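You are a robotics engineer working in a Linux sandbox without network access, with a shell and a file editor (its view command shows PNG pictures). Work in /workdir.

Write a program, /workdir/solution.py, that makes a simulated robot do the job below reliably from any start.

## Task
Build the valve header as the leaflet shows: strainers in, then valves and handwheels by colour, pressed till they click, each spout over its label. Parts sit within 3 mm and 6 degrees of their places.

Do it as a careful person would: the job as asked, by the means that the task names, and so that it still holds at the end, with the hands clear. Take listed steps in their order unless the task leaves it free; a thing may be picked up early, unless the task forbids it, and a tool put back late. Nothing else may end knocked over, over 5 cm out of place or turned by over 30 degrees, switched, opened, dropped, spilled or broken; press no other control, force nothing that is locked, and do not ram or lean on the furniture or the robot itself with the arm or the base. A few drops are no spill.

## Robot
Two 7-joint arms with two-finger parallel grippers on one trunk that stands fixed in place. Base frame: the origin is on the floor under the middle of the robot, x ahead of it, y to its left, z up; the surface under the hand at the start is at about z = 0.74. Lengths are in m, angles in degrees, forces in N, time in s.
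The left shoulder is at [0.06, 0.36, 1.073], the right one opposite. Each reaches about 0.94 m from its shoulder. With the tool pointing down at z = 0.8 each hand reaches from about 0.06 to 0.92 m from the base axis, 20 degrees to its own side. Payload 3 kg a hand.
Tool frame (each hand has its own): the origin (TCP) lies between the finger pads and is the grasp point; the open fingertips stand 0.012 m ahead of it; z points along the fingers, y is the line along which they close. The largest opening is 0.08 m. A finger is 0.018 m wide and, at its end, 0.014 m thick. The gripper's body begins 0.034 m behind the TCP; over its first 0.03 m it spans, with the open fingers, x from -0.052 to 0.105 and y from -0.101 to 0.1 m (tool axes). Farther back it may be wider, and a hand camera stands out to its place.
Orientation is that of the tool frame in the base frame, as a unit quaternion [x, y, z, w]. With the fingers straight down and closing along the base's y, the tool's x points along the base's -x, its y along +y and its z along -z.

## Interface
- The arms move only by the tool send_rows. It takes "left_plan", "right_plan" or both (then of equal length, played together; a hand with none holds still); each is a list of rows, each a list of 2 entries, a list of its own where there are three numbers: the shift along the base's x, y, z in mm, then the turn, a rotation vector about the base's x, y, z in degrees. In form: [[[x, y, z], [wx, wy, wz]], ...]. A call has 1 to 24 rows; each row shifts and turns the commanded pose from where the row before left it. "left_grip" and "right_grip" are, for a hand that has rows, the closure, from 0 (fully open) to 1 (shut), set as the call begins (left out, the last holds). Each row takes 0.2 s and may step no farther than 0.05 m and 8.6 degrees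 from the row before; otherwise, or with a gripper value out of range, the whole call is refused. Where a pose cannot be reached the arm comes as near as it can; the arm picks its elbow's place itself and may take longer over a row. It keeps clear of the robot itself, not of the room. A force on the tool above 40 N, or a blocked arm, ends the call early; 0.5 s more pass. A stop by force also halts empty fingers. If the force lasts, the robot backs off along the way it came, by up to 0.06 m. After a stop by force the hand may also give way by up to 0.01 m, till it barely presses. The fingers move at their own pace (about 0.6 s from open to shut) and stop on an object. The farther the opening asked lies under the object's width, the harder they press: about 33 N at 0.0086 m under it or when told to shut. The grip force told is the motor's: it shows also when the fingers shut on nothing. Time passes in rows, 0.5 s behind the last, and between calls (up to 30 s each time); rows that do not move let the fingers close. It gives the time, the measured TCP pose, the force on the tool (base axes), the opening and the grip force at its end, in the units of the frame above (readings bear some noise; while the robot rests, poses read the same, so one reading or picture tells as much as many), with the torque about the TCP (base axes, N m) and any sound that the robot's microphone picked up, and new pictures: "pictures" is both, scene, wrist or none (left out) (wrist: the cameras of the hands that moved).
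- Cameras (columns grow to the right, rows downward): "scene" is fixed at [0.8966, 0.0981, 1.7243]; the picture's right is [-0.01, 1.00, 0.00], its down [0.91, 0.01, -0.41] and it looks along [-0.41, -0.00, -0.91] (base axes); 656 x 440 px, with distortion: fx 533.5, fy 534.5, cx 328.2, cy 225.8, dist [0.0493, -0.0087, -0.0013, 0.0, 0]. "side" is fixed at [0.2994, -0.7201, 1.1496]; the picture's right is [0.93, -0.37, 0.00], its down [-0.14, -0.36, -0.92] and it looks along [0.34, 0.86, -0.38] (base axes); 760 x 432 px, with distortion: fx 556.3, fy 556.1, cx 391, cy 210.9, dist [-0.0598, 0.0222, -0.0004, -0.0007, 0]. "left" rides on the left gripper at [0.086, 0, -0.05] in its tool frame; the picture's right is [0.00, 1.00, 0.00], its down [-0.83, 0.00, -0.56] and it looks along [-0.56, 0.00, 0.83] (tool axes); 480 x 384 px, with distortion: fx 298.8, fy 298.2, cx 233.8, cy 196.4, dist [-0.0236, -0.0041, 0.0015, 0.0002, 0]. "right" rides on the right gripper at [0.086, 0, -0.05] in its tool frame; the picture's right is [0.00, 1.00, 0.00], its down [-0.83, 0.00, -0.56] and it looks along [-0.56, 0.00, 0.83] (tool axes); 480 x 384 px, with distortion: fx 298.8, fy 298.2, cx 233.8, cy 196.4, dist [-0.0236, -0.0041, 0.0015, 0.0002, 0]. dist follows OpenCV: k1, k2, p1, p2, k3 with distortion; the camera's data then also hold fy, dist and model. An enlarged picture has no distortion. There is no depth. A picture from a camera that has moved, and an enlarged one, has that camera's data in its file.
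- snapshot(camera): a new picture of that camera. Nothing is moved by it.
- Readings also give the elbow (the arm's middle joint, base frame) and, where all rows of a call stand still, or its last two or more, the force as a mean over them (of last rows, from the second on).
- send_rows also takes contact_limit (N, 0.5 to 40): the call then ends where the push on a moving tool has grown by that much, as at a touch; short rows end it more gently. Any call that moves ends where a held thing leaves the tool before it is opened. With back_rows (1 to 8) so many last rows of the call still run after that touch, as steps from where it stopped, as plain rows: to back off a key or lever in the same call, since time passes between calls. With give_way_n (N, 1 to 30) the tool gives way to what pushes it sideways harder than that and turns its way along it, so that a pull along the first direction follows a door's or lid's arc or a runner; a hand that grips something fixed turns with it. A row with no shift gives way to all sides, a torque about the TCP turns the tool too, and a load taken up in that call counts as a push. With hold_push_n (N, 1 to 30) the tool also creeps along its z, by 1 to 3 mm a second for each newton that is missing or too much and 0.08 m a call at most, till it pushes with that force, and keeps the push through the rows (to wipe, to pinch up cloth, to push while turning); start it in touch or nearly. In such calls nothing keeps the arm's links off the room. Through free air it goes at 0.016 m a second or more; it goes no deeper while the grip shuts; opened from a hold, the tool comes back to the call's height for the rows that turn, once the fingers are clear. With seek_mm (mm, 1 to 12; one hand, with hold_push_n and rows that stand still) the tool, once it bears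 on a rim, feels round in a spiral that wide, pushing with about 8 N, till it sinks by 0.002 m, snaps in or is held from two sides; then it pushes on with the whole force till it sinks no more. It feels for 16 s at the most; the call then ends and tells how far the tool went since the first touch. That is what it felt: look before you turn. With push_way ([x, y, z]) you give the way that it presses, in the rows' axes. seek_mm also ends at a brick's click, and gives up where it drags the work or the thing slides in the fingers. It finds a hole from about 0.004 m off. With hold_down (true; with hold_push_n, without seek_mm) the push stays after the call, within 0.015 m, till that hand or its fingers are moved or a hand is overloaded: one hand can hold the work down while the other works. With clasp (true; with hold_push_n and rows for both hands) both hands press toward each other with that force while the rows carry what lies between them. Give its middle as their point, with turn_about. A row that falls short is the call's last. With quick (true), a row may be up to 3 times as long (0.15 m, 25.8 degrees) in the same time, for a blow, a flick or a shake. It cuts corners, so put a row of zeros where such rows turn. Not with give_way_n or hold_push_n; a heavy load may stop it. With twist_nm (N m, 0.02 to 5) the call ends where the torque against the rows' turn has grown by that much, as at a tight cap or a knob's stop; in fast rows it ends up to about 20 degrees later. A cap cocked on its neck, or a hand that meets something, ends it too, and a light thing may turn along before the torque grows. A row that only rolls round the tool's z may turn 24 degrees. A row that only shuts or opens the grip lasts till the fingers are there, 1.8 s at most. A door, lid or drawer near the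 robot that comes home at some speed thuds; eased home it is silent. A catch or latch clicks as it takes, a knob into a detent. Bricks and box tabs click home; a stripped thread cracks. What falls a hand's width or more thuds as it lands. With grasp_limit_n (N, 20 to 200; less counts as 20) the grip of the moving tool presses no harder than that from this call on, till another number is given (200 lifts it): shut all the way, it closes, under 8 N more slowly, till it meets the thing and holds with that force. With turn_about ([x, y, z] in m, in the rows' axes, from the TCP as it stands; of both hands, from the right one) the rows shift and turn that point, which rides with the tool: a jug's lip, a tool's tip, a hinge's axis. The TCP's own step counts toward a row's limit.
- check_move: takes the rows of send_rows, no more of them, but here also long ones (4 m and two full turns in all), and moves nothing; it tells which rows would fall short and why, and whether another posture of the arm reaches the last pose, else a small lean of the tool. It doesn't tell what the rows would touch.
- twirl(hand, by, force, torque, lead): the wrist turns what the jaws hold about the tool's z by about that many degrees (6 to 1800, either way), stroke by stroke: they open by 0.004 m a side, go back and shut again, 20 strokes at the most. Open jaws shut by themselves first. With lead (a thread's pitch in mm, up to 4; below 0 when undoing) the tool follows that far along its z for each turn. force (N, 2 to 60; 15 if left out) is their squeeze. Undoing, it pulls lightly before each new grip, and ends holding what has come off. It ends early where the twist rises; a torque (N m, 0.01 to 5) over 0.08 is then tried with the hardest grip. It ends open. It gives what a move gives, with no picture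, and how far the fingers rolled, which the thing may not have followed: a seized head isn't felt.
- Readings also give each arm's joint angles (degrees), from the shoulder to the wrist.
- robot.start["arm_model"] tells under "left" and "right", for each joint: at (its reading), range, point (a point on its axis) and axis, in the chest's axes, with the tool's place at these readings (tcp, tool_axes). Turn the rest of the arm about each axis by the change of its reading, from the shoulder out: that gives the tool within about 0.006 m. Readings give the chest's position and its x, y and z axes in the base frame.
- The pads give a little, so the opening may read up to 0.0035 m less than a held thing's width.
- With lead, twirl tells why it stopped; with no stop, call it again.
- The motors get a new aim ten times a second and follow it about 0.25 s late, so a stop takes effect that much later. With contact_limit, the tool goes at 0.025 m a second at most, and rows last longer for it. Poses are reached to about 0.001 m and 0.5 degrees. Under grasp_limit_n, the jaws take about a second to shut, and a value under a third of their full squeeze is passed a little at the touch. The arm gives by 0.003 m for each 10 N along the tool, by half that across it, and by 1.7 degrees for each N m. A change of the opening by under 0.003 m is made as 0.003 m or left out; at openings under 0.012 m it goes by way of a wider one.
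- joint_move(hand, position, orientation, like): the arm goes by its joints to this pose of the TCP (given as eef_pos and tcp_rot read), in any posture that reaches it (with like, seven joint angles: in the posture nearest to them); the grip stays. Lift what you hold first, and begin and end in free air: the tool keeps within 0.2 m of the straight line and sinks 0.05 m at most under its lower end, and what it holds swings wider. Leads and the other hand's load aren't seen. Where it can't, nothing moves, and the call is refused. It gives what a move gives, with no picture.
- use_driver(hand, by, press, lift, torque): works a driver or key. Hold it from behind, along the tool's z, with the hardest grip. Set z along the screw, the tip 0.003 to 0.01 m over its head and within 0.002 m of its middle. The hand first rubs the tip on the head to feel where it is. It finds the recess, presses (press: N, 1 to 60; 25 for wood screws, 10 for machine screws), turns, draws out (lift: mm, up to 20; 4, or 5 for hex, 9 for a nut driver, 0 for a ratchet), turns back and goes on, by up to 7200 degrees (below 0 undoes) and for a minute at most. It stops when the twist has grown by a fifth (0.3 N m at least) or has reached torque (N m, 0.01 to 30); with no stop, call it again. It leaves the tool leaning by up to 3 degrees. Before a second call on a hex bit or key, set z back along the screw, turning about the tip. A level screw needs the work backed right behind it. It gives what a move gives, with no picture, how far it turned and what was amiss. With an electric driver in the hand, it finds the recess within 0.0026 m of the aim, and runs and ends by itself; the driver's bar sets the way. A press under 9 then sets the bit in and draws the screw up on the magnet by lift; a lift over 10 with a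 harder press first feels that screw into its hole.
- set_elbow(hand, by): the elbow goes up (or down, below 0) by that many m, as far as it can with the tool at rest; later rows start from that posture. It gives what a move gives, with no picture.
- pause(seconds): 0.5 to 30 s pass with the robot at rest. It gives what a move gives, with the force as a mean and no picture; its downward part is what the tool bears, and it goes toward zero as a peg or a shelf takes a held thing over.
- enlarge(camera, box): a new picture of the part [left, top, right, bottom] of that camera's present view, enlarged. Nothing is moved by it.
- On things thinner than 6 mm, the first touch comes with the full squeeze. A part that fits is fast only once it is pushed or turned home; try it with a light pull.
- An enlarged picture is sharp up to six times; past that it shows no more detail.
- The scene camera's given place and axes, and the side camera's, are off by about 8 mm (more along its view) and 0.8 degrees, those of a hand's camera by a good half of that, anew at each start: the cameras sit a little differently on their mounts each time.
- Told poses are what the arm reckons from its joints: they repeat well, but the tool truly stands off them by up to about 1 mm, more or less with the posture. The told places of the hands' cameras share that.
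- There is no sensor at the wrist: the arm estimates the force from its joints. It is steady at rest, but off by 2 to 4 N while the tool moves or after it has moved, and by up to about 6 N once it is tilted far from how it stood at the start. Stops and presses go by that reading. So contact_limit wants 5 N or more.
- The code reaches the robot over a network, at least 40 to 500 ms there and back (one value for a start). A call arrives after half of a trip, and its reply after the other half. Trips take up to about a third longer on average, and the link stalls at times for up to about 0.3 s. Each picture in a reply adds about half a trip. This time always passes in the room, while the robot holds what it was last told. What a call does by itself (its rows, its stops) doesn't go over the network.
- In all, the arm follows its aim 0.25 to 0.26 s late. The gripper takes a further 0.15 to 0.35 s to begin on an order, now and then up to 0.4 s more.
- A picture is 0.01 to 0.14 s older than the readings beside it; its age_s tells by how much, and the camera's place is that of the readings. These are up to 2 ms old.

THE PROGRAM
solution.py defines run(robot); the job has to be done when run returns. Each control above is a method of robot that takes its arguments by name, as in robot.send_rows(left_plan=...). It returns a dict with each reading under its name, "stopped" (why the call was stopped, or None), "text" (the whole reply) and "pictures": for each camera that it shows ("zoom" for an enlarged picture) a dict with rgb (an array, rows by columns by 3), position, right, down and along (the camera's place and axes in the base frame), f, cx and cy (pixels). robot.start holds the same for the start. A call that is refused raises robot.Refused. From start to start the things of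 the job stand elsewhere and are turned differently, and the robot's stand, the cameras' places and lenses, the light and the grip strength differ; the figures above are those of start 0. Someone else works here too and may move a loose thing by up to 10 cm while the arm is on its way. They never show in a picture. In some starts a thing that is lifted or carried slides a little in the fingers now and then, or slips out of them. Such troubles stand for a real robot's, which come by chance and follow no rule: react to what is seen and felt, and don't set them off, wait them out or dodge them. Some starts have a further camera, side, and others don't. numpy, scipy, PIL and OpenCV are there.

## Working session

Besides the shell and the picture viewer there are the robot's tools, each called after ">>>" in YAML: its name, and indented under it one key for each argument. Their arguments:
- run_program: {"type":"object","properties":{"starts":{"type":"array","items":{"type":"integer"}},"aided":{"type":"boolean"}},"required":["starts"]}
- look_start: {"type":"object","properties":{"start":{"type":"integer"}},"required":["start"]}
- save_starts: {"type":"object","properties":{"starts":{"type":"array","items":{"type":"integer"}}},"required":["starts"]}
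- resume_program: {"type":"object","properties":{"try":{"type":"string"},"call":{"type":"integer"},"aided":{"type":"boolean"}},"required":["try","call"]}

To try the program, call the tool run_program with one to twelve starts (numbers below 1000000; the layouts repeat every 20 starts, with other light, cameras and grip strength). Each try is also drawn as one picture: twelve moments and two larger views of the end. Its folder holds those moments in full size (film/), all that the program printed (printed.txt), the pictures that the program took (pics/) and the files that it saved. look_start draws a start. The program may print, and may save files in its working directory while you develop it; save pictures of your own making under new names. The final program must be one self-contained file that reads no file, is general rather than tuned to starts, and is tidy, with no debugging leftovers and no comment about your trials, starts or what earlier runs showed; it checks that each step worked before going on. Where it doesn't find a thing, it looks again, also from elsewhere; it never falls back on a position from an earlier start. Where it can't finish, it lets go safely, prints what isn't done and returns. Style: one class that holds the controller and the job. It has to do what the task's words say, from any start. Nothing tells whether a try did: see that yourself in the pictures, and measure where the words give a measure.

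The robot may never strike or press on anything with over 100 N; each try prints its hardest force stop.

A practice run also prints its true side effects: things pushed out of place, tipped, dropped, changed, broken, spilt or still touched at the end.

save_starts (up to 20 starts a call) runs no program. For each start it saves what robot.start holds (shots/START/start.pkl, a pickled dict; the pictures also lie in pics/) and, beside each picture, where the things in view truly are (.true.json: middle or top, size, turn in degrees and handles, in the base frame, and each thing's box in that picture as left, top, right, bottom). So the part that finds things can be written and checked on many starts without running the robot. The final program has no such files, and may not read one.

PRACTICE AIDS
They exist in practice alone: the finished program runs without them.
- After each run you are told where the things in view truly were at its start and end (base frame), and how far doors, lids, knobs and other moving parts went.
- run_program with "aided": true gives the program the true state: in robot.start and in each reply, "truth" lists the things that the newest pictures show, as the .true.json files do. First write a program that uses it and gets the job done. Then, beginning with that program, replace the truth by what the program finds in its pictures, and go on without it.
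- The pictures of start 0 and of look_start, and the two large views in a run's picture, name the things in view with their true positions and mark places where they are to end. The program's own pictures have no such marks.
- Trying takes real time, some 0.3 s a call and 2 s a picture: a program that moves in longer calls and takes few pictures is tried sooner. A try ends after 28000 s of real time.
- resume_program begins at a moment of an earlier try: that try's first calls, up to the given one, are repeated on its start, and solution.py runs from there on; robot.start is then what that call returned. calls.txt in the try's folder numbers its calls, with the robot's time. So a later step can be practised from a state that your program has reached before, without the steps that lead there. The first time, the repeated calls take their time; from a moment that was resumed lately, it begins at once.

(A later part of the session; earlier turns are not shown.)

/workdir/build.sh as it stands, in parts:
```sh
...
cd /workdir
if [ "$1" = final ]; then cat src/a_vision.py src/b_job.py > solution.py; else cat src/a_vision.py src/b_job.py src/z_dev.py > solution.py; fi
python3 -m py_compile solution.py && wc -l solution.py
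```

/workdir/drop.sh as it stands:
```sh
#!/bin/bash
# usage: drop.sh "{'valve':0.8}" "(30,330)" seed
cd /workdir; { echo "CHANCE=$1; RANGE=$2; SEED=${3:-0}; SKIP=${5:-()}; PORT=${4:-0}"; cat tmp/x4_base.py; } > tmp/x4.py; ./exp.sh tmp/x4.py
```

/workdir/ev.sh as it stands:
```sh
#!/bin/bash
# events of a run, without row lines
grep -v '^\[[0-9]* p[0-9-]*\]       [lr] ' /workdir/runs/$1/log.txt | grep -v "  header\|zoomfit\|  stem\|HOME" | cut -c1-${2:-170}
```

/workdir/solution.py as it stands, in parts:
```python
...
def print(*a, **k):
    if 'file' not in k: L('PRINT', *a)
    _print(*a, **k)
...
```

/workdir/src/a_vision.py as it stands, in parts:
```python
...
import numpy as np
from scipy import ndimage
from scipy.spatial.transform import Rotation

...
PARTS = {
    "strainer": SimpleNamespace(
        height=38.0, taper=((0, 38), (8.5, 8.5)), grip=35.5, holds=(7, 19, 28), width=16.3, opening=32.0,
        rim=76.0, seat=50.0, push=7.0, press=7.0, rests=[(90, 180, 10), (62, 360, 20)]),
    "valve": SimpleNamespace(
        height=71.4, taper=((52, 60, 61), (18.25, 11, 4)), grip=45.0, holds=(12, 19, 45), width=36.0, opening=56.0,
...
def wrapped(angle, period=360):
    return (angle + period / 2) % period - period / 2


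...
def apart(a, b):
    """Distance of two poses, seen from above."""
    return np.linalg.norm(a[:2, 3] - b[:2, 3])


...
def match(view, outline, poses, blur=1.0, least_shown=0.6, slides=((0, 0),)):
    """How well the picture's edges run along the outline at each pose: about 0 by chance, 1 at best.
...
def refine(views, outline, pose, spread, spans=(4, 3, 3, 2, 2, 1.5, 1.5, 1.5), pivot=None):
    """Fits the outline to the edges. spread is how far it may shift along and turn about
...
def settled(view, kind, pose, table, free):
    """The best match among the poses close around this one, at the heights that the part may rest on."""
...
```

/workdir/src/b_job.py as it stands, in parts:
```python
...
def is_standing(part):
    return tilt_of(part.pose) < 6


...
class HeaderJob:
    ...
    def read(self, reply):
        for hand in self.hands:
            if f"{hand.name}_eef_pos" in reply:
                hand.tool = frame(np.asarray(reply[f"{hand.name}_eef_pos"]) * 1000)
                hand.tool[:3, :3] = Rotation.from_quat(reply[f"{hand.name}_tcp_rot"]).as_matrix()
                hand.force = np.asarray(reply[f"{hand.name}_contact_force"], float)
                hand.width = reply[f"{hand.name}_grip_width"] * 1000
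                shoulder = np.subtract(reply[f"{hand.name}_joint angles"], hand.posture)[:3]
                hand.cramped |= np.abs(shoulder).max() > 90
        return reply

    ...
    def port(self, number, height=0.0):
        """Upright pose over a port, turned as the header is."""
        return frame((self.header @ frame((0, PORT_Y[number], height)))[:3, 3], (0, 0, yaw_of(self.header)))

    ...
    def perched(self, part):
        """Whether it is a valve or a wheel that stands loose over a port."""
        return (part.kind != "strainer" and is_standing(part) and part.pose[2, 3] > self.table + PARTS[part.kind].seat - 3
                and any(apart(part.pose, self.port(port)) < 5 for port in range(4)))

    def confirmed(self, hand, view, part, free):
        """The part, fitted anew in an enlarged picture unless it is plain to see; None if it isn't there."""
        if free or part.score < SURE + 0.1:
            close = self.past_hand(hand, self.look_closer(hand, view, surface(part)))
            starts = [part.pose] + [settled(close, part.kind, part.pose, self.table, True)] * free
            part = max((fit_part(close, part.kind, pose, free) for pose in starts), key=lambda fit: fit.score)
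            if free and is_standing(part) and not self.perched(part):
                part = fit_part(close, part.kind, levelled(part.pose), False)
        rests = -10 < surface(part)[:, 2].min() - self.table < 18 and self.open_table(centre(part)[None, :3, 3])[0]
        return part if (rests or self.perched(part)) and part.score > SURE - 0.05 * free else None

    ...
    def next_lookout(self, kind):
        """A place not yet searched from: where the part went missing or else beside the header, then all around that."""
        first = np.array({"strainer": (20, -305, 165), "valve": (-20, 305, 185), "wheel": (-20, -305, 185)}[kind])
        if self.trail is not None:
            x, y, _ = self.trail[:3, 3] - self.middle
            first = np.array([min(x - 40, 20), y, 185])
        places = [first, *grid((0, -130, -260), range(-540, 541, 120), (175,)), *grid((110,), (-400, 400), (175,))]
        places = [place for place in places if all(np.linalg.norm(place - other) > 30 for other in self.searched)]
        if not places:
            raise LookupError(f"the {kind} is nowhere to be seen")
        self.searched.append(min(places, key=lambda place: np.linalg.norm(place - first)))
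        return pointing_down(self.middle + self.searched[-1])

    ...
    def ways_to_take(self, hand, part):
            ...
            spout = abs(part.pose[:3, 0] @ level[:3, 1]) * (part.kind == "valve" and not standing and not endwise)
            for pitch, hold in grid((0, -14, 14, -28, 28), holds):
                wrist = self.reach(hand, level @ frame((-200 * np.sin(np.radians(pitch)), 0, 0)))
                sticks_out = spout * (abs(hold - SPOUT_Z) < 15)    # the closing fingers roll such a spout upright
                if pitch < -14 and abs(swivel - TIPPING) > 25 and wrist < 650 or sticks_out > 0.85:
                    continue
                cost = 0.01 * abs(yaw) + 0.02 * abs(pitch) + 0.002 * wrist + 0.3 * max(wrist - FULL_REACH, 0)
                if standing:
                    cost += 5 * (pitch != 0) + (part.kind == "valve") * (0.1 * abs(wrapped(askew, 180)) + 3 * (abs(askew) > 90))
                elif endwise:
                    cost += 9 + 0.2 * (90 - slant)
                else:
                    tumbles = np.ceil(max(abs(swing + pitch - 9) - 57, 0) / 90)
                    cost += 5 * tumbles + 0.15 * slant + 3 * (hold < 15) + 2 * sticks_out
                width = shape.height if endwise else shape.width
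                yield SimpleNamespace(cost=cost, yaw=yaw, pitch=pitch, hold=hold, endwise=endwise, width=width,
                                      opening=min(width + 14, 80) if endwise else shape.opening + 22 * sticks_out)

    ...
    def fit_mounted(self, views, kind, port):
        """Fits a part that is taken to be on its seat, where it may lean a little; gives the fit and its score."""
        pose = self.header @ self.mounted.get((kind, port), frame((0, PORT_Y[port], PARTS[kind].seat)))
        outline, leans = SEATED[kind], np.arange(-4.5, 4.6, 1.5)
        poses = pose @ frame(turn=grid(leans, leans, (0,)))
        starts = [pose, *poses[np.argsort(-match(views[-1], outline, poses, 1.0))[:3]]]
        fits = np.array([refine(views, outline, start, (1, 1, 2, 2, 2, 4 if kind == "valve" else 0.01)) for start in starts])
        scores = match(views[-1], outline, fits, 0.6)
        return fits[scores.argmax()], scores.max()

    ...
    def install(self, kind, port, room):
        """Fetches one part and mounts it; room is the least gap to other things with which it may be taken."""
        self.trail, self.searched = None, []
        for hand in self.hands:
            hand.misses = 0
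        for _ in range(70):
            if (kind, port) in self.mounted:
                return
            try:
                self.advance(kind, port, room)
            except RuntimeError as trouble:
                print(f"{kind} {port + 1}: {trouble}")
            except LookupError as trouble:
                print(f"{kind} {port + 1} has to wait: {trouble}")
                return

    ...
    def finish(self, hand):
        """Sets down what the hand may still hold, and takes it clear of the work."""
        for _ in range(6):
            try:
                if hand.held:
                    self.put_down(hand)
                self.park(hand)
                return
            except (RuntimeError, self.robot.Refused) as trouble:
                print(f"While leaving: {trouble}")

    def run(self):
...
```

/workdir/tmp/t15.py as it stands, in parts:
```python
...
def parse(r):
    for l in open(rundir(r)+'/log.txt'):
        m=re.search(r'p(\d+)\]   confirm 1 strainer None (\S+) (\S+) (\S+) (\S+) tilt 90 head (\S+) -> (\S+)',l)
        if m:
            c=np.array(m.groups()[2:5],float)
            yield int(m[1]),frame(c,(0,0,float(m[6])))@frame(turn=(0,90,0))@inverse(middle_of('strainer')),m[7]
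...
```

```bash
cd /workdir && python3 - <<'EOF'
p='src/b_job.py'; s=open(p).read()
def rep(a,b):
    global s
    assert s.count(a)==1, (s.count(a), a)
    s=s.replace(a,b)
rep('''        return (part.kind != "strainer" and is_standing(part) and part.pose[2, 3] > self.table + PARTS[part.kind].seat - 3
                and any(apart(part.pose, self.port(port)) < 5 for port in range(4)))
''','''        high = part.pose[2, 3] > self.table + PARTS[part.kind].seat - 3
        over_port = any(apart(part.pose, self.port(port)) < 5 for port in range(4))
        return part.kind != "strainer" and is_standing(part) and high and over_port
''')
rep('''        """A place not yet searched from: where the part went missing or else beside the header, then all around that."""
''','''        """A place not yet searched from: where the part went missing or else over its tray, then all around."""
''')
rep('''                    cost += 5 * (pitch != 0) + (part.kind == "valve") * (0.1 * abs(wrapped(askew, 180)) + 3 * (abs(askew) > 90))
''','''                    spout_astray = 0.1 * abs(wrapped(askew, 180)) + 3 * (abs(askew) > 90)
                    cost += 5 * (pitch != 0) + (part.kind == "valve") * spout_astray
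''')
rep('''        fits = np.array([refine(views, outline, start, (1, 1, 2, 2, 2, 4 if kind == "valve" else 0.01)) for start in starts])
''','''        spread = (1, 1, 2, 2, 2, 4 if kind == "valve" else 0.01)
        fits = np.array([refine(views, outline, start, spread) for start in starts])
''')
open(p,'w').write(s)
p='src/a_vision.py'; s=open(p).read()
rep('from scipy import ndimage\n','')
open(p,'w').write(s)
EOF
./build.sh final && python3 - <<'EOF'
import ast,re,collections
src=open('/workdir/solution.py').read(); t=ast.parse(src)
names=[n.name for n in ast.walk(t) if isinstance(n,ast.FunctionDef)]+[x.id for n in t.body if isinstance(n,ast.Assign) for tt in n.targets for x in ast.walk(tt) if isinstance(x,ast.Name)]
for n in names:
    if len(re.findall(r'\b'+n+r'\b',src))<2: print('unused',n)
# unused args / locals
for f in ast.walk(t):
    if isinstance(f,ast.FunctionDef):
        loads={x.id for x in ast.walk(f) if isinstance(x,ast.Name) and isinstance(x.ctx,ast.Load)}
        for x in ast.walk(f):
            if isinstance(x,ast.Name) and isinstance(x.ctx,ast.Store) and x.id not in loads and x.id!='_': print(f.name,'local',x.id)
        for a in f.args.args:
            if a.arg not in loads: print(f.name,'arg',a.arg)
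EOF
awk 'length>120{print FILENAME": "FNR": "length}' solution.py; ./build.sh
```

```text
1553 solution.py
unused __init__
fell_short arg self
reach arg self
bearing arg self
view_of arg self
past_hand arg self
tool_for arg self
1627 solution.py
```

>>> run_program:
  starts: [100,101,102,103]

```text
start 100: the program ran to its end; ended at 947 s after 583 calls; force stops 0; side effects: none; picture: runs/034_start100/film.png
truly, at the start (base frame, m): copper header middle [0.608, 0.078, 0.778], turned -93.0 degrees; mesh strainer middle [0.681, -0.156, 0.764], turned -90.0 degrees; mesh strainer middle [0.681, -0.202, 0.764], turned -90.0 degrees; mesh strainer middle [0.681, -0.248, 0.764], turned -90.0 degrees; mesh strainer middle [0.681, -0.294, 0.764], turned -90.0 degrees; red push-fit valve middle [0.662, 0.335, 0.781], turned -90.0 degrees; red handwheel middle [0.623, -0.18, 0.753], turned -90.0 degrees; blue push-fit valve middle [0.572, 0.435, 0.781], turned -90.0 degrees; blue handwheel middle [0.557, -0.27, 0.753], turned -90.0 degrees; yellow push-fit valve middle [0.662, 0.435, 0.781], turned -90.0 degrees; yellow handwheel middle [0.623, -0.27, 0.753], turned -90.0 degrees; green push-fit valve middle [0.572, 0.335, 0.781], turned -90.0 degrees; green handwheel middle [0.557, -0.18, 0.753], turned -90.0 degrees; valve tray middle [0.615, 0.385, 0.747], turned -90.0 degrees; header leaflet middle [0.839, 0.095, 0.873], turned -91.0 degrees; handwheel tray middle [0.615, -0.225, 0.747], turned -90.0 degrees
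truly, at the end (base frame, m): copper header middle [0.608, 0.078, 0.778], turned -93.0 degrees; mesh strainer middle [0.622, -0.043, 0.809], turned -93.0 degrees; mesh strainer middle [0.626, 0.037, 0.809], turned -91.0 degrees; mesh strainer middle [0.63, 0.117, 0.809], turned -93.0 degrees; mesh strainer middle [0.634, 0.197, 0.809], turned -92.0 degrees; red push-fit valve middle [0.626, 0.197, 0.825], turned -93.0 degrees; red handwheel middle [0.634, 0.197, 0.858], turned -93.0 degrees; blue push-fit valve middle [0.622, 0.117, 0.825], turned -93.0 degrees; blue handwheel middle [0.63, 0.117, 0.858], turned -92.0 degrees; yellow push-fit valve middle [0.618, 0.037, 0.825], turned -93.0 degrees; yellow handwheel middle [0.626, 0.037, 0.858], turned -93.0 degrees; green push-fit valve middle [0.614, -0.042, 0.825], turned -93.0 degrees; green handwheel middle [0.622, -0.043, 0.858], turned -94.0 degrees; valve tray middle [0.615, 0.384, 0.747], turned -90.0 degrees
valve 2: the valve slipped out of the left hand
The header is built.
calls 583 time 947 cpu 26

start 101: the program crashed; ended at 847 s after 524 calls; force stops 0; side effects: none; picture: runs/034_start101/film.png
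truly, at the start (base frame, m): copper header middle [0.617, 0.092, 0.778], turned -93.0 degrees; mesh strainer middle [0.681, -0.156, 0.764], turned -90.0 degrees; mesh strainer middle [0.681, -0.202, 0.764], turned -90.0 degrees; mesh strainer middle [0.681, -0.248, 0.764], turned -90.0 degrees; mesh strainer middle [0.681, -0.294, 0.764], turned -90.0 degrees; red push-fit valve middle [0.662, 0.335, 0.781], turned -90.0 degrees; red handwheel middle [0.623, -0.18, 0.753], turned -90.0 degrees; blue push-fit valve middle [0.572, 0.435, 0.781], turned -90.0 degrees; blue handwheel middle [0.557, -0.27, 0.753], turned -90.0 degrees; yellow push-fit valve middle [0.662, 0.435, 0.781], turned -90.0 degrees; yellow handwheel middle [0.623, -0.27, 0.753], turned -90.0 degrees; green push-fit valve middle [0.572, 0.335, 0.781], turned -90.0 degrees; green handwheel middle [0.557, -0.18, 0.753], turned -90.0 degrees; handwheel tray middle [0.615, -0.225, 0.747], turned -90.0 degrees; valve tray middle [0.615, 0.385, 0.747], turned -90.0 degrees; header leaflet middle [0.83, 0.048, 0.873], turned -92.0 degrees
truly, at the end (base frame, m): copper header middle [0.617, 0.092, 0.778], turned -93.0 degrees; mesh strainer middle [0.63, -0.03, 0.809], turned -93.0 degrees; mesh strainer middle [0.634, 0.05, 0.809], turned -93.0 degrees; mesh strainer middle [0.64, 0.13, 0.809], turned -93.0 degrees; mesh strainer middle [0.644, 0.21, 0.809], turned -94.0 degrees; red push-fit valve middle [0.636, 0.211, 0.825], turned -93.0 degrees; red handwheel middle [0.623, -0.278, 0.753], turned -91.0 degrees; blue push-fit valve middle [0.632, 0.131, 0.825], turned -93.0 degrees; blue handwheel middle [0.64, 0.131, 0.858], turned -94.0 degrees; yellow push-fit valve middle [0.627, 0.051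, 0.825], turned -93.0 degrees; yellow handwheel middle [0.635, 0.051, 0.858], turned -93.0 degrees; green push-fit valve middle [0.622, -0.029, 0.825], turned -94.0 degrees; green handwheel middle [0.63, -0.029, 0.858], turned -93.0 degrees; handwheel tray middle [0.615, -0.225, 0.747], turned -90.0 degrees; header leaflet middle [0.83, 0.048, 0.873], turned -92.0 degrees
Traceback (most recent call last):
  File "solution.py", line 1625, in run
    j = HeaderJob(_Robot(robot)); _pk.dump({h.name: h.mount for h in j.hands}, open('mounts.pkl', 'wb')); j.run()
                                                                                                          ~~~~~^^
  File "solution.py", line 1543, in run
    self.build()
    ~~~~~~~~~~^^
  File "solution.py", line 1526, in build
    self.install(kind, port, room)
    ~~~~~~~~~~~~^^^^^^^^^^^^^^^^^^
  File "solution.py", line 1616, in _inst
    _install(j, kind, port, room)
    ~~~~~~~~^^^^^^^^^^^^^^^^^^^^^
  File "solution.py", line 1502, in install
    self.advance(kind, port, room)
    ~~~~~~~~~~~~^^^^^^^^^^^^^^^^^^
  File "solution.py", line 1489, in advance
    self.pick(self.carrier(other or part, port), other or part, other.colour if other else colour, room)
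    ~~~~~~~~~^^^^^^^^^^^^^^^^^^^^^^^^^^^^^^^^^^^^^^^^^^^^^^^^^^^^^^^^^^^^^^^^^^^^^^^^^^^^^^^^^^^^^^^^^^^
  File "solution.py", line 1586, in w
    r = fn(*a, **k)
  File "solution.py", line 1257, in pick
    found = self.approach(hand, part, colour, room)
  File "solution.py", line 1247, in approach
    before, part = part, self.look_again(hand, part, colour)
                         ~~~~~~~~~~~~~~~^^^^^^^^^^^^^^^^^^^^
  File "solution.py", line 1586, in w
    r = fn(*a, **k)
  File "solution.py", line 1150, in look_again
    seen = self.confirmed(hand, view, fit_part(view, part.kind, part.pose, free), free)
  File "solution.py", line 1586, in w
    r = fn(*a, **k)
  File "solution.py", line 1058, in confirmed
    starts = [part.pose] + [settled(close, part.kind, part.pose, self.table, True)] * free
                           ~~~~~~~~~~~~~~~~~~~~~~~~~~~~~~~~~~~~~~~~~~~~~~~~~~~~~~~~~^~~~~~
TypeError: can't multiply sequence by non-int of type 'numpy.bool'

start 102: the program ran to its end; ended at 891 s after 586 calls; force stops 0; side effects: none; picture: runs/034_start102/film.png
truly, at the start (base frame, m): copper header middle [0.617, 0.133, 0.778], turned -85.0 degrees; mesh strainer middle [0.681, -0.106, 0.764], turned -90.0 degrees; mesh strainer middle [0.681, -0.152, 0.764], turned -90.0 degrees; mesh strainer middle [0.681, -0.198, 0.764], turned -90.0 degrees; mesh strainer middle [0.681, -0.244, 0.764], turned -90.0 degrees; red push-fit valve middle [0.662, 0.385, 0.781], turned -90.0 degrees; red handwheel middle [0.623, -0.13, 0.753], turned -90.0 degrees; blue push-fit valve middle [0.572, 0.485, 0.781], turned -90.0 degrees; blue handwheel middle [0.557, -0.22, 0.753], turned -90.0 degrees; yellow push-fit valve middle [0.662, 0.485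, 0.781], turned -90.0 degrees; yellow handwheel middle [0.623, -0.22, 0.753], turned -90.0 degrees; green push-fit valve middle [0.572, 0.385, 0.781], turned -90.0 degrees; green handwheel middle [0.557, -0.13, 0.753], turned -90.0 degrees; header leaflet middle [0.836, 0.12, 0.873], turned -92.0 degrees; handwheel tray middle [0.615, -0.175, 0.747], turned -90.0 degrees; valve tray middle [0.615, 0.435, 0.747], turned -90.0 degrees
truly, at the end (base frame, m): copper header middle [0.617, 0.133, 0.778], turned -85.0 degrees; mesh strainer middle [0.648, 0.015, 0.809], turned -85.0 degrees; mesh strainer middle [0.641, 0.094, 0.809], turned -85.0 degrees; mesh strainer middle [0.634, 0.174, 0.809], turned -85.0 degrees; mesh strainer middle [0.627, 0.254, 0.809], turned -84.0 degrees; red push-fit valve middle [0.619, 0.253, 0.825], turned -85.0 degrees; red handwheel middle [0.627, 0.254, 0.858], turned -86.0 degrees; blue push-fit valve middle [0.626, 0.174, 0.825], turned -85.0 degrees; blue handwheel middle [0.634, 0.174, 0.858], turned -86.0 degrees; yellow push-fit valve middle [0.633, 0.094, 0.825], turned -85.0 degrees; yellow handwheel middle [0.641, 0.094, 0.858], turned -84.0 degrees; green push-fit valve middle [0.64, 0.014, 0.825], turned -85.0 degrees; green handwheel middle [0.648, 0.015, 0.858], turned -84.0 degrees; valve tray middle [0.617, 0.432, 0.747], turned -90.0 degrees
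The header is built.
calls 586 time 891 cpu 22

start 103: the program ran to its end; ended at 873 s after 573 calls; force stops 0; side effects: none; picture: runs/034_start103/film.png
truly, at the start (base frame, m): copper header middle [0.612, 0.08, 0.778], turned -75.0 degrees; mesh strainer middle [0.681, -0.156, 0.764], turned -90.0 degrees; mesh strainer middle [0.681, -0.202, 0.764], turned -90.0 degrees; mesh strainer middle [0.681, -0.248, 0.764], turned -90.0 degrees; mesh strainer middle [0.681, -0.294, 0.764], turned -90.0 degrees; red push-fit valve middle [0.662, 0.335, 0.781], turned -90.0 degrees; red handwheel middle [0.623, -0.18, 0.753], turned -90.0 degrees; blue push-fit valve middle [0.572, 0.435, 0.781], turned -90.0 degrees; blue handwheel middle [0.557, -0.27, 0.753], turned -90.0 degrees; yellow push-fit valve middle [0.662, 0.435, 0.781], turned -90.0 degrees; yellow handwheel middle [0.623, -0.27, 0.753], turned -90.0 degrees; green push-fit valve middle [0.572, 0.335, 0.781], turned -90.0 degrees; green handwheel middle [0.557, -0.18, 0.753], turned -90.0 degrees; header leaflet middle [0.83, 0.089, 0.873], turned -91.0 degrees; handwheel tray middle [0.615, -0.225, 0.747], turned -90.0 degrees; valve tray middle [0.615, 0.385, 0.747], turned -90.0 degrees
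truly, at the end (base frame, m): copper header middle [0.612, 0.08, 0.778], turned -75.0 degrees; mesh strainer middle [0.663, -0.031, 0.809], turned -75.0 degrees; mesh strainer middle [0.642, 0.047, 0.809], turned -71.0 degrees; mesh strainer middle [0.622, 0.124, 0.809], turned -74.0 degrees; mesh strainer middle [0.601, 0.2, 0.809], turned -75.0 degrees; red push-fit valve middle [0.593, 0.199, 0.825], turned -75.0 degrees; red handwheel middle [0.601, 0.201, 0.858], turned -76.0 degrees; blue push-fit valve middle [0.614, 0.121, 0.825], turned -75.0 degrees; blue handwheel middle [0.621, 0.123, 0.858], turned -77.0 degrees; yellow push-fit valve middle [0.634, 0.044, 0.825], turned -75.0 degrees; yellow handwheel middle [0.642, 0.046, 0.858], turned -74.0 degrees; green push-fit valve middle [0.655, -0.033, 0.825], turned -75.0 degrees; green handwheel middle [0.663, -0.031, 0.858], turned -77.0 degrees; valve tray middle [0.615, 0.385, 0.747], turned -90.0 degrees
valve 3: the valve slipped out of the left hand
The header is built.
calls 573 time 872 cpu 24
```

```bash
cd /workdir && python3 - <<'EOF'
p='src/b_job.py'; s=open(p).read()
def rep(a,b):
    global s
    assert s.count(a)==1, (s.count(a), a)
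    s=s.replace(a,b)
if '* free\n            part = max' in s:
    rep('''            starts = [part.pose] + [settled(close, part.kind, part.pose, self.table, True)] * free
''','''            starts = [part.pose, settled(close, part.kind, part.pose, self.table, True)] if free else [part.pose]
''')
open(p,'w').write(s)
EOF
grep -n "starts = \[part.pose" src/b_job.py; ./ev.sh 034_start101 | tail -32 | head -12; grep -c JOINT runs/034*/log.txt; python3 - <<'EOF'
import glob,re,numpy as np
for f in sorted(glob.glob('/workdir/runs/034*/log.txt')):
    for h in 'lr':
        q=np.array([[float(x) for x in l.split(' Q ')[1].split()] for l in open(f) if ' Q ' in l and re.match(r'\[\d+ p-?\d+\] +'+h+' ',l)])
        print(f[-20:-8],h,(q-q[0]).min(0),(q-q[0]).max(0))
EOF
```

```text
400:            starts = [part.pose, settled(close, part.kind, part.pose, self.table, True)] if free else [part.pose]
    self.build()
    ~~~~~~~~~~^^
  File "solution.py", line 1526, in build
    self.install(kind, port, room)
    ~~~~~~~~~~~~^^^^^^^^^^^^^^^^^^
  File "solution.py", line 1616, in _inst
    _install(j, kind, port, room)
    ~~~~~~~~^^^^^^^^^^^^^^^^^^^^^
  File "solution.py", line 1502, in install
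    self.advance(kind, port, room)
    ~~~~~~~~~~~~^^^^^^^^^^^^^^^^^^
  File "solution.py", line 1489, in advance
runs/034_start100/log.txt:0
runs/034_start101/log.txt:0
runs/034_start102/log.txt:0
runs/034_start103/log.txt:0
034_start100 l [-58. -39. -27. -63. -16. -29. -87.] [11. 52. 18. 32.  9. 23.  1.]
034_start100 r [  0.  -1.  -6. -71.  -9. -35.   0.] [48. 71. 36.  2.  8.  8. 94.]
034_start101 l [-47. -40. -26. -58. -17. -28. -80.] [11. 48. 19. 34.  4. 18.  4.]
034_start101 r [  0.  -1.  -6. -79. -11. -35.   0.] [50. 75. 34.  1.  7. 11. 95.]
034_start102 l [-63. -35. -26. -57. -26. -28. -90.] [14. 52. 28. 28. 10. 23.  5.]
034_start102 r [  0.  -4. -20. -74. -11. -30.   0.] [58. 71. 34.  1. 22. 11. 87.]
034_start103 l [ -53.  -40.  -26.  -60.  -16.  -30. -100.] [ 7. 51. 17. 34.  3. 22.  0.]
034_start103 r [  0.  -2. -10. -70.  -5. -36.   0.] [48. 70. 32.  2. 12.  7. 80.]
```

```bash
cd /workdir && python3 - <<'EOF'
p='src/b_job.py'; s=open(p).read()
def rep(a,b):
    global s
    assert s.count(a)==1, (s.count(a), a)
    s=s.replace(a,b)
rep('''                shoulder = np.subtract(reply[f"{hand.name}_joint angles"], hand.posture)[:3]
                hand.cramped |= np.abs(shoulder).max() > 90
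''','''                strayed = np.abs(np.subtract(reply[f"{hand.name}_joint angles"], hand.posture))
                hand.cramped |= max(strayed[0], strayed[2]) > 90       # these two can wind up against each other
''')
rep('''            except RuntimeError as trouble:
                print(f"{kind} {port + 1}: {trouble}")
''','''            except (RuntimeError, self.robot.Refused) as trouble:
                print(f"{kind} {port + 1}: {trouble}")
''')
rep('''        except (RuntimeError, self.robot.Refused) as trouble:
            print(f"Stopped: {trouble}")
''','''        except Exception as trouble:               # whatever it was, the hands are to let go and leave
            print(f"Stopped: {trouble!r}")
''')
open(p,'w').write(s)
EOF
./ev.sh 034_start101 | grep -n "install wheel 3" -A8 | head -20; cat tmp/x4_base.py; cat exp.sh
```

```text
169:[514 p116] install wheel 3 0
170-[514 p116] pick left wheel red 0.81 622.8 -180.6 744.9 r 0.0 -0.0 0.0 red 0
171-[514 p116]   WAY left cost 1.9 room 4.8 yaw 0.0 pitch 0.0 hold 14.5 end False open 49 aside 0 high False
172-[519 p117]   confirm 0 wheel red 0.88 623.1 -180.4 753.6 tilt 0 head 0 -> same 
173-[519 p117]   AGAIN wheel red 0.88 623.1 -180.4 753.6 tilt 0 head 0
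174-[519 p117]   WAY left cost 1.9 room 4.8 yaw 0.0 pitch 0.0 hold 14.5 end False open 49 aside 0 high False
175-[524 p119] Traceback (most recent call last):
176-  File "solution.py", line 1625, in run
177-    j = HeaderJob(_Robot(robot)); _pk.dump({h.name: h.mount for h in j.hands}, open('mounts.pkl', 'wb')); j.run()

def run(robot):
    t0 = _time.process_time()
    j = HeaderJob(_Robot(robot)); R = j.robot
    _pk.dump({h.name: h.mount for h in j.hands}, open('mounts.pkl', 'wb'))
    rng = np.random.default_rng(int(abs(j.hands[0].tool[0, 3]) * 100) + SEED)
    send, pick = j.send, j.pick
    S = SimpleNamespace(left=None, port=None, count=0, fresh=set())
    def pick2(hand, part, colour, room):
        S.left = None
        key = (part.kind, len(j.mounted))
        if key not in S.fresh and rng.random() < CHANCE.get(part.kind, 0):
            S.left = rng.uniform(*RANGE)
            S.port = int(rng.integers(1, 8)) if rng.random() < PORT else None
        S.fresh.add(key)
        return pick(hand, part, colour, room)
    def send2(hand, poses, opening=None, **o):
        over = hand.held and S.left is not None and S.port is not None and any(apart(hand.tool, j.port(k)) < 8 for k in range(4))
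        if over: S.port -= 1
        if hand.held and S.left is not None and (S.port == 0 or S.port is None and len(poses) > 4 and not o.get('contact_limit')):
            if S.port == 0: S.left = -1
            d = np.cumsum([np.linalg.norm(b[:3, 3] - a[:3, 3]) for a, b in zip([hand.aim] + poses, poses)])
            if d[-1] > S.left:
                k = max(int(np.argmax(d > S.left)) - 1, 0); S.left = None
                held, hand.held = hand.held, None
                if k: send(hand, poses[:k])
                send(hand, poses[k:k + 3], opening=held.opening)
                send(hand, [hand.aim], opening=0)
                hand.held = held
                L('DROP', held.kind, held.colour, _pt(hand.tool))
                R.pause(seconds=2)
                for t in R.snapshot(camera='scene').get('truth') or []:
                    if any(w in t['name'] for w in ('strainer', 'push-fit', ' handwheel')) and (t['tilt'] > 4 or (held.colour or 'mesh') in t['name'] and {'strainer': 'strainer', 'valve': 'push-fit', 'wheel': 'handwheel'}[held.kind] in t['name']):
                        L('   LIES', t['name'], _f(np.array(t['centre']) * 1000, 0), 'tilt', t['tilt'], 'yaw', t['yaw'])
                return send(hand, [hand.aim])
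            S.left -= d[-1]
        return send(hand, poses, opening, **o)
    j.send, j.pick = send2, pick2
    for kind in SKIP:
        PARTS_SKIP.append(kind)
    try: j.run()
    except Exception: L(_tb.format_exc()); raise
    print(f'calls {_N[0]} time {_T[0]:.0f} cpu {_time.process_time() - t0:.0f}')
PARTS_SKIP = []
_inst2 = HeaderJob.install
HeaderJob.install = lambda j, kind, port, room: None if kind in PARTS_SKIP else _inst2(j, kind, port, room)
#!/bin/bash
cd /workdir; cat src/a_vision.py src/b_job.py src/z_dev.py $1 > solution.py; python3 -m py_compile solution.py && echo built
```

```bash
cd /workdir && ./drop.sh "{'strainer':0.25,'valve':0.5,'wheel':0.5}" "(30,330)" 7 0.25
```

```text
built
```

>>> run_program:
  starts: [101,5,12,17]
  aided: true

```text
start 101: the program ran to its end; ended at 1264 s after 777 calls; force stops 0; side effects: none; picture: runs/035_start101/film.png
truly, at the start (base frame, m): copper header middle [0.617, 0.092, 0.778], turned -93.0 degrees; mesh strainer middle [0.681, -0.156, 0.764], turned -90.0 degrees; mesh strainer middle [0.681, -0.202, 0.764], turned -90.0 degrees; mesh strainer middle [0.681, -0.248, 0.764], turned -90.0 degrees; mesh strainer middle [0.681, -0.294, 0.764], turned -90.0 degrees; red push-fit valve middle [0.662, 0.335, 0.781], turned -90.0 degrees; red handwheel middle [0.623, -0.18, 0.753], turned -90.0 degrees; blue push-fit valve middle [0.572, 0.435, 0.781], turned -90.0 degrees; blue handwheel middle [0.557, -0.27, 0.753], turned -90.0 degrees; yellow push-fit valve middle [0.662, 0.435, 0.781], turned -90.0 degrees; yellow handwheel middle [0.623, -0.27, 0.753], turned -90.0 degrees; green push-fit valve middle [0.572, 0.335, 0.781], turned -90.0 degrees; green handwheel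 middle [0.557, -0.18, 0.753], turned -90.0 degrees; handwheel tray middle [0.615, -0.225, 0.747], turned -90.0 degrees; valve tray middle [0.615, 0.385, 0.747], turned -90.0 degrees; header leaflet middle [0.83, 0.048, 0.873], turned -92.0 degrees
truly, at the end (base frame, m): copper header middle [0.617, 0.092, 0.778], turned -93.0 degrees; mesh strainer middle [0.63, -0.03, 0.809], turned -94.0 degrees; mesh strainer middle [0.635, 0.05, 0.809], turned -93.0 degrees; mesh strainer middle [0.639, 0.13, 0.809], turned -94.0 degrees; mesh strainer middle [0.644, 0.21, 0.809], turned -95.0 degrees; red push-fit valve middle [0.636, 0.211, 0.825], turned -93.0 degrees; red handwheel middle [0.644, 0.21, 0.858], turned -94.0 degrees; blue push-fit valve middle [0.631, 0.131, 0.825], turned -93.0 degrees; blue handwheel middle [0.639, 0.131, 0.858], turned -94.0 degrees; yellow push-fit valve middle [0.627, 0.051, 0.825], turned -93.0 degrees; yellow handwheel middle [0.635, 0.051, 0.858], turned -93.0 degrees; green push-fit valve middle [0.622, -0.029, 0.825], turned -93.0 degrees; green handwheel middle [0.63, -0.029, 0.858], turned -92.0 degrees; valve tray middle [0.615, 0.385, 0.747], turned -90.0 degrees
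strainer 1: the strainer slipped out of the right hand
strainer 4: the strainer slipped out of the right hand
valve 2: the valve slipped out of the left hand
valve 2: the right hand did not get where it was sent: out of reach
wheel 2: the wheel slipped out of the right hand
wheel 3: the wheel slipped out of the right hand
The header is built.
calls 777 time 1264 cpu 56

start 5: the program ran to its end; ended at 1638 s after 870 calls; force stops 0; side effects: none; picture: runs/035_start5/film.png
truly, at the start (base frame, m): copper header middle [0.668, 0.022, 0.778], turned -91.0 degrees; mesh strainer middle [0.731, -0.206, 0.764], turned -90.0 degrees; mesh strainer middle [0.731, -0.252, 0.764], turned -90.0 degrees; mesh strainer middle [0.731, -0.298, 0.764], turned -90.0 degrees; mesh strainer middle [0.731, -0.344, 0.764], turned -90.0 degrees; red push-fit valve middle [0.712, 0.285, 0.781], turned -90.0 degrees; red handwheel middle [0.673, -0.23, 0.753], turned -90.0 degrees; blue push-fit valve middle [0.622, 0.385, 0.781], turned -90.0 degrees; blue handwheel middle [0.607, -0.32, 0.753], turned -90.0 degrees; yellow push-fit valve middle [0.712, 0.385, 0.781], turned -90.0 degrees; yellow handwheel middle [0.673, -0.32, 0.753], turned -90.0 degrees; green push-fit valve middle [0.622, 0.285, 0.781], turned -90.0 degrees; green handwheel middle [0.607, -0.23, 0.753], turned -90.0 degrees; valve tray middle [0.665, 0.335, 0.747], turned -90.0 degrees; handwheel tray middle [0.665, -0.275, 0.747], turned -90.0 degrees
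truly, at the end (base frame, m): copper header middle [0.668, 0.022, 0.778], turned -91.0 degrees; mesh strainer middle [0.687, -0.098, 0.809], turned -91.0 degrees; mesh strainer middle [0.688, -0.018, 0.809], turned -123.0 degrees; mesh strainer middle [0.689, 0.062, 0.809], turned -91.0 degrees; mesh strainer middle [0.691, 0.142, 0.809], turned -92.0 degrees; red push-fit valve middle [0.682, 0.137, 0.841], turned -91.0 degrees; red handwheel middle [0.673, -0.23, 0.753], turned -90.0 degrees; blue push-fit valve middle [0.681, 0.062, 0.825], turned -91.0 degrees; blue handwheel middle [0.607, -0.32, 0.753], turned -90.0 degrees; yellow push-fit valve middle [0.68, -0.018, 0.825], turned -91.0 degrees; yellow handwheel middle [0.673, -0.32, 0.753], turned -90.0 degrees; green push-fit valve middle [0.678, -0.098, 0.825], turned -91.0 degrees; green handwheel middle [0.607, -0.23, 0.753], turned -90.0 degrees; valve tray middle [0.665, 0.335, 0.747], turned -90.0 degrees
valve 1: the valve slipped out of the left hand
valve 2: the valve slipped out of the left hand
valve 4: the valve slipped out of the left hand
valve 4 has to wait: the valve is nowhere to be seen
valve 4 has to wait: the valve is nowhere to be seen
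Not done: valve 4, wheel 1, wheel 2, wheel 3, wheel 4
calls 870 time 1638 cpu 201

start 12: the program ran to its end; ended at 1168 s after 730 calls; force stops 0; side effects: none; picture: runs/035_start12/film.png
truly, at the start (base frame, m): copper header middle [0.608, 0.076, 0.778], turned -94.0 degrees; mesh strainer middle [0.681, -0.156, 0.764], turned -90.0 degrees; mesh strainer middle [0.681, -0.202, 0.764], turned -90.0 degrees; mesh strainer middle [0.681, -0.248, 0.764], turned -90.0 degrees; mesh strainer middle [0.681, -0.294, 0.764], turned -90.0 degrees; red push-fit valve middle [0.662, 0.335, 0.781], turned -90.0 degrees; red handwheel middle [0.623, -0.18, 0.753], turned -90.0 degrees; blue push-fit valve middle [0.572, 0.435, 0.781], turned -90.0 degrees; blue handwheel middle [0.557, -0.27, 0.753], turned -90.0 degrees; yellow push-fit valve middle [0.662, 0.435, 0.781], turned -90.0 degrees; yellow handwheel middle [0.623, -0.27, 0.753], turned -90.0 degrees; green push-fit valve middle [0.572, 0.335, 0.781], turned -90.0 degrees; green handwheel middle [0.557, -0.18, 0.753], turned -90.0 degrees; handwheel tray middle [0.615, -0.225, 0.747], turned -90.0 degrees; header leaflet middle [0.838, 0.094, 0.873], turned -88.0 degrees; valve tray middle [0.615, 0.385, 0.747], turned -90.0 degrees
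truly, at the end (base frame, m): copper header middle [0.608, 0.076, 0.778], turned -94.0 degrees; mesh strainer middle [0.62, -0.045, 0.809], turned -94.0 degrees; mesh strainer middle [0.626, 0.035, 0.809], turned -94.0 degrees; mesh strainer middle [0.63, 0.115, 0.809], turned -72.0 degrees; mesh strainer middle [0.635, 0.195, 0.809], turned -95.0 degrees; red push-fit valve middle [0.628, 0.195, 0.825], turned -94.0 degrees; red handwheel middle [0.636, 0.194, 0.858], turned -93.0 degrees; blue push-fit valve middle [0.623, 0.115, 0.825], turned -94.0 degrees; blue handwheel middle [0.631, 0.115, 0.858], turned -94.0 degrees; yellow push-fit valve middle [0.618, 0.035, 0.825], turned -94.0 degrees; yellow handwheel middle [0.625, 0.035, 0.858], turned -46.0 degrees; green push-fit valve middle [0.612, -0.044, 0.825], turned -94.0 degrees; green handwheel middle [0.62, -0.045, 0.858], turned -94.0 degrees; valve tray middle [0.615, 0.385, 0.747], turned -90.0 degrees
strainer 4: the strainer slipped out of the right hand
wheel 2: the wheel slipped out of the right hand
wheel 3: the wheel slipped out of the right hand
The header is built.
calls 730 time 1168 cpu 43

start 17: the program ran to its end; ended at 1519 s after 861 calls; force stops 0; side effects: none; picture: runs/035_start17/film.png
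truly, at the start (base frame, m): copper header middle [0.721, -0.029, 0.778], turned -95.0 degrees; mesh strainer middle [0.781, -0.256, 0.764], turned -90.0 degrees; mesh strainer middle [0.781, -0.302, 0.764], turned -90.0 degrees; mesh strainer middle [0.781, -0.348, 0.764], turned -90.0 degrees; mesh strainer middle [0.781, -0.394, 0.764], turned -90.0 degrees; red push-fit valve middle [0.762, 0.235, 0.781], turned -90.0 degrees; red handwheel middle [0.723, -0.28, 0.753], turned -90.0 degrees; blue push-fit valve middle [0.672, 0.335, 0.781], turned -90.0 degrees; blue handwheel middle [0.657, -0.37, 0.753], turned -90.0 degrees; yellow push-fit valve middle [0.762, 0.335, 0.781], turned -90.0 degrees; yellow handwheel middle [0.723, -0.37, 0.753], turned -90.0 degrees; green push-fit valve middle [0.672, 0.235, 0.781], turned -90.0 degrees; green handwheel middle [0.657, -0.28, 0.753], turned -90.0 degrees; handwheel tray middle [0.715, -0.325, 0.747], turned -90.0 degrees; valve tray middle [0.715, 0.285, 0.747], turned -90.0 degrees
truly, at the end (base frame, m): copper header middle [0.721, -0.029, 0.778], turned -95.0 degrees; mesh strainer middle [0.729, -0.15, 0.809], turned -61.0 degrees; mesh strainer middle [0.737, -0.071, 0.809], turned -95.0 degrees; mesh strainer middle [0.751, 0.088, 0.809], turned -34.0 degrees; mesh strainer middle [0.744, 0.008, 0.809], turned -96.0 degrees; red push-fit valve middle [0.744, 0.089, 0.825], turned -95.0 degrees; red handwheel middle [0.752, 0.089, 0.858], turned -94.0 degrees; blue push-fit valve middle [0.736, 0.009, 0.825], turned -95.0 degrees; blue handwheel middle [0.744, 0.009, 0.858], turned -94.0 degrees; yellow push-fit valve middle [0.729, -0.07, 0.825], turned -95.0 degrees; yellow handwheel middle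 [0.737, -0.071, 0.858], turned -49.0 degrees; green push-fit valve middle [0.722, -0.15, 0.825], turned -95.0 degrees; green handwheel middle [0.73, -0.151, 0.858], turned -94.0 degrees
strainer 3: the strainer slipped out of the right hand
strainer 4: the strainer slipped out of the right hand
valve 2: the valve slipped out of the left hand
valve 2: the valve slipped out of the left hand
valve 2 has to wait: there is no room to take the valve
wheel 4: the wheel slipped out of the right hand
wheel 4: the wheel slipped out of the right hand
The header is built.
calls 861 time 1519 cpu 65
```

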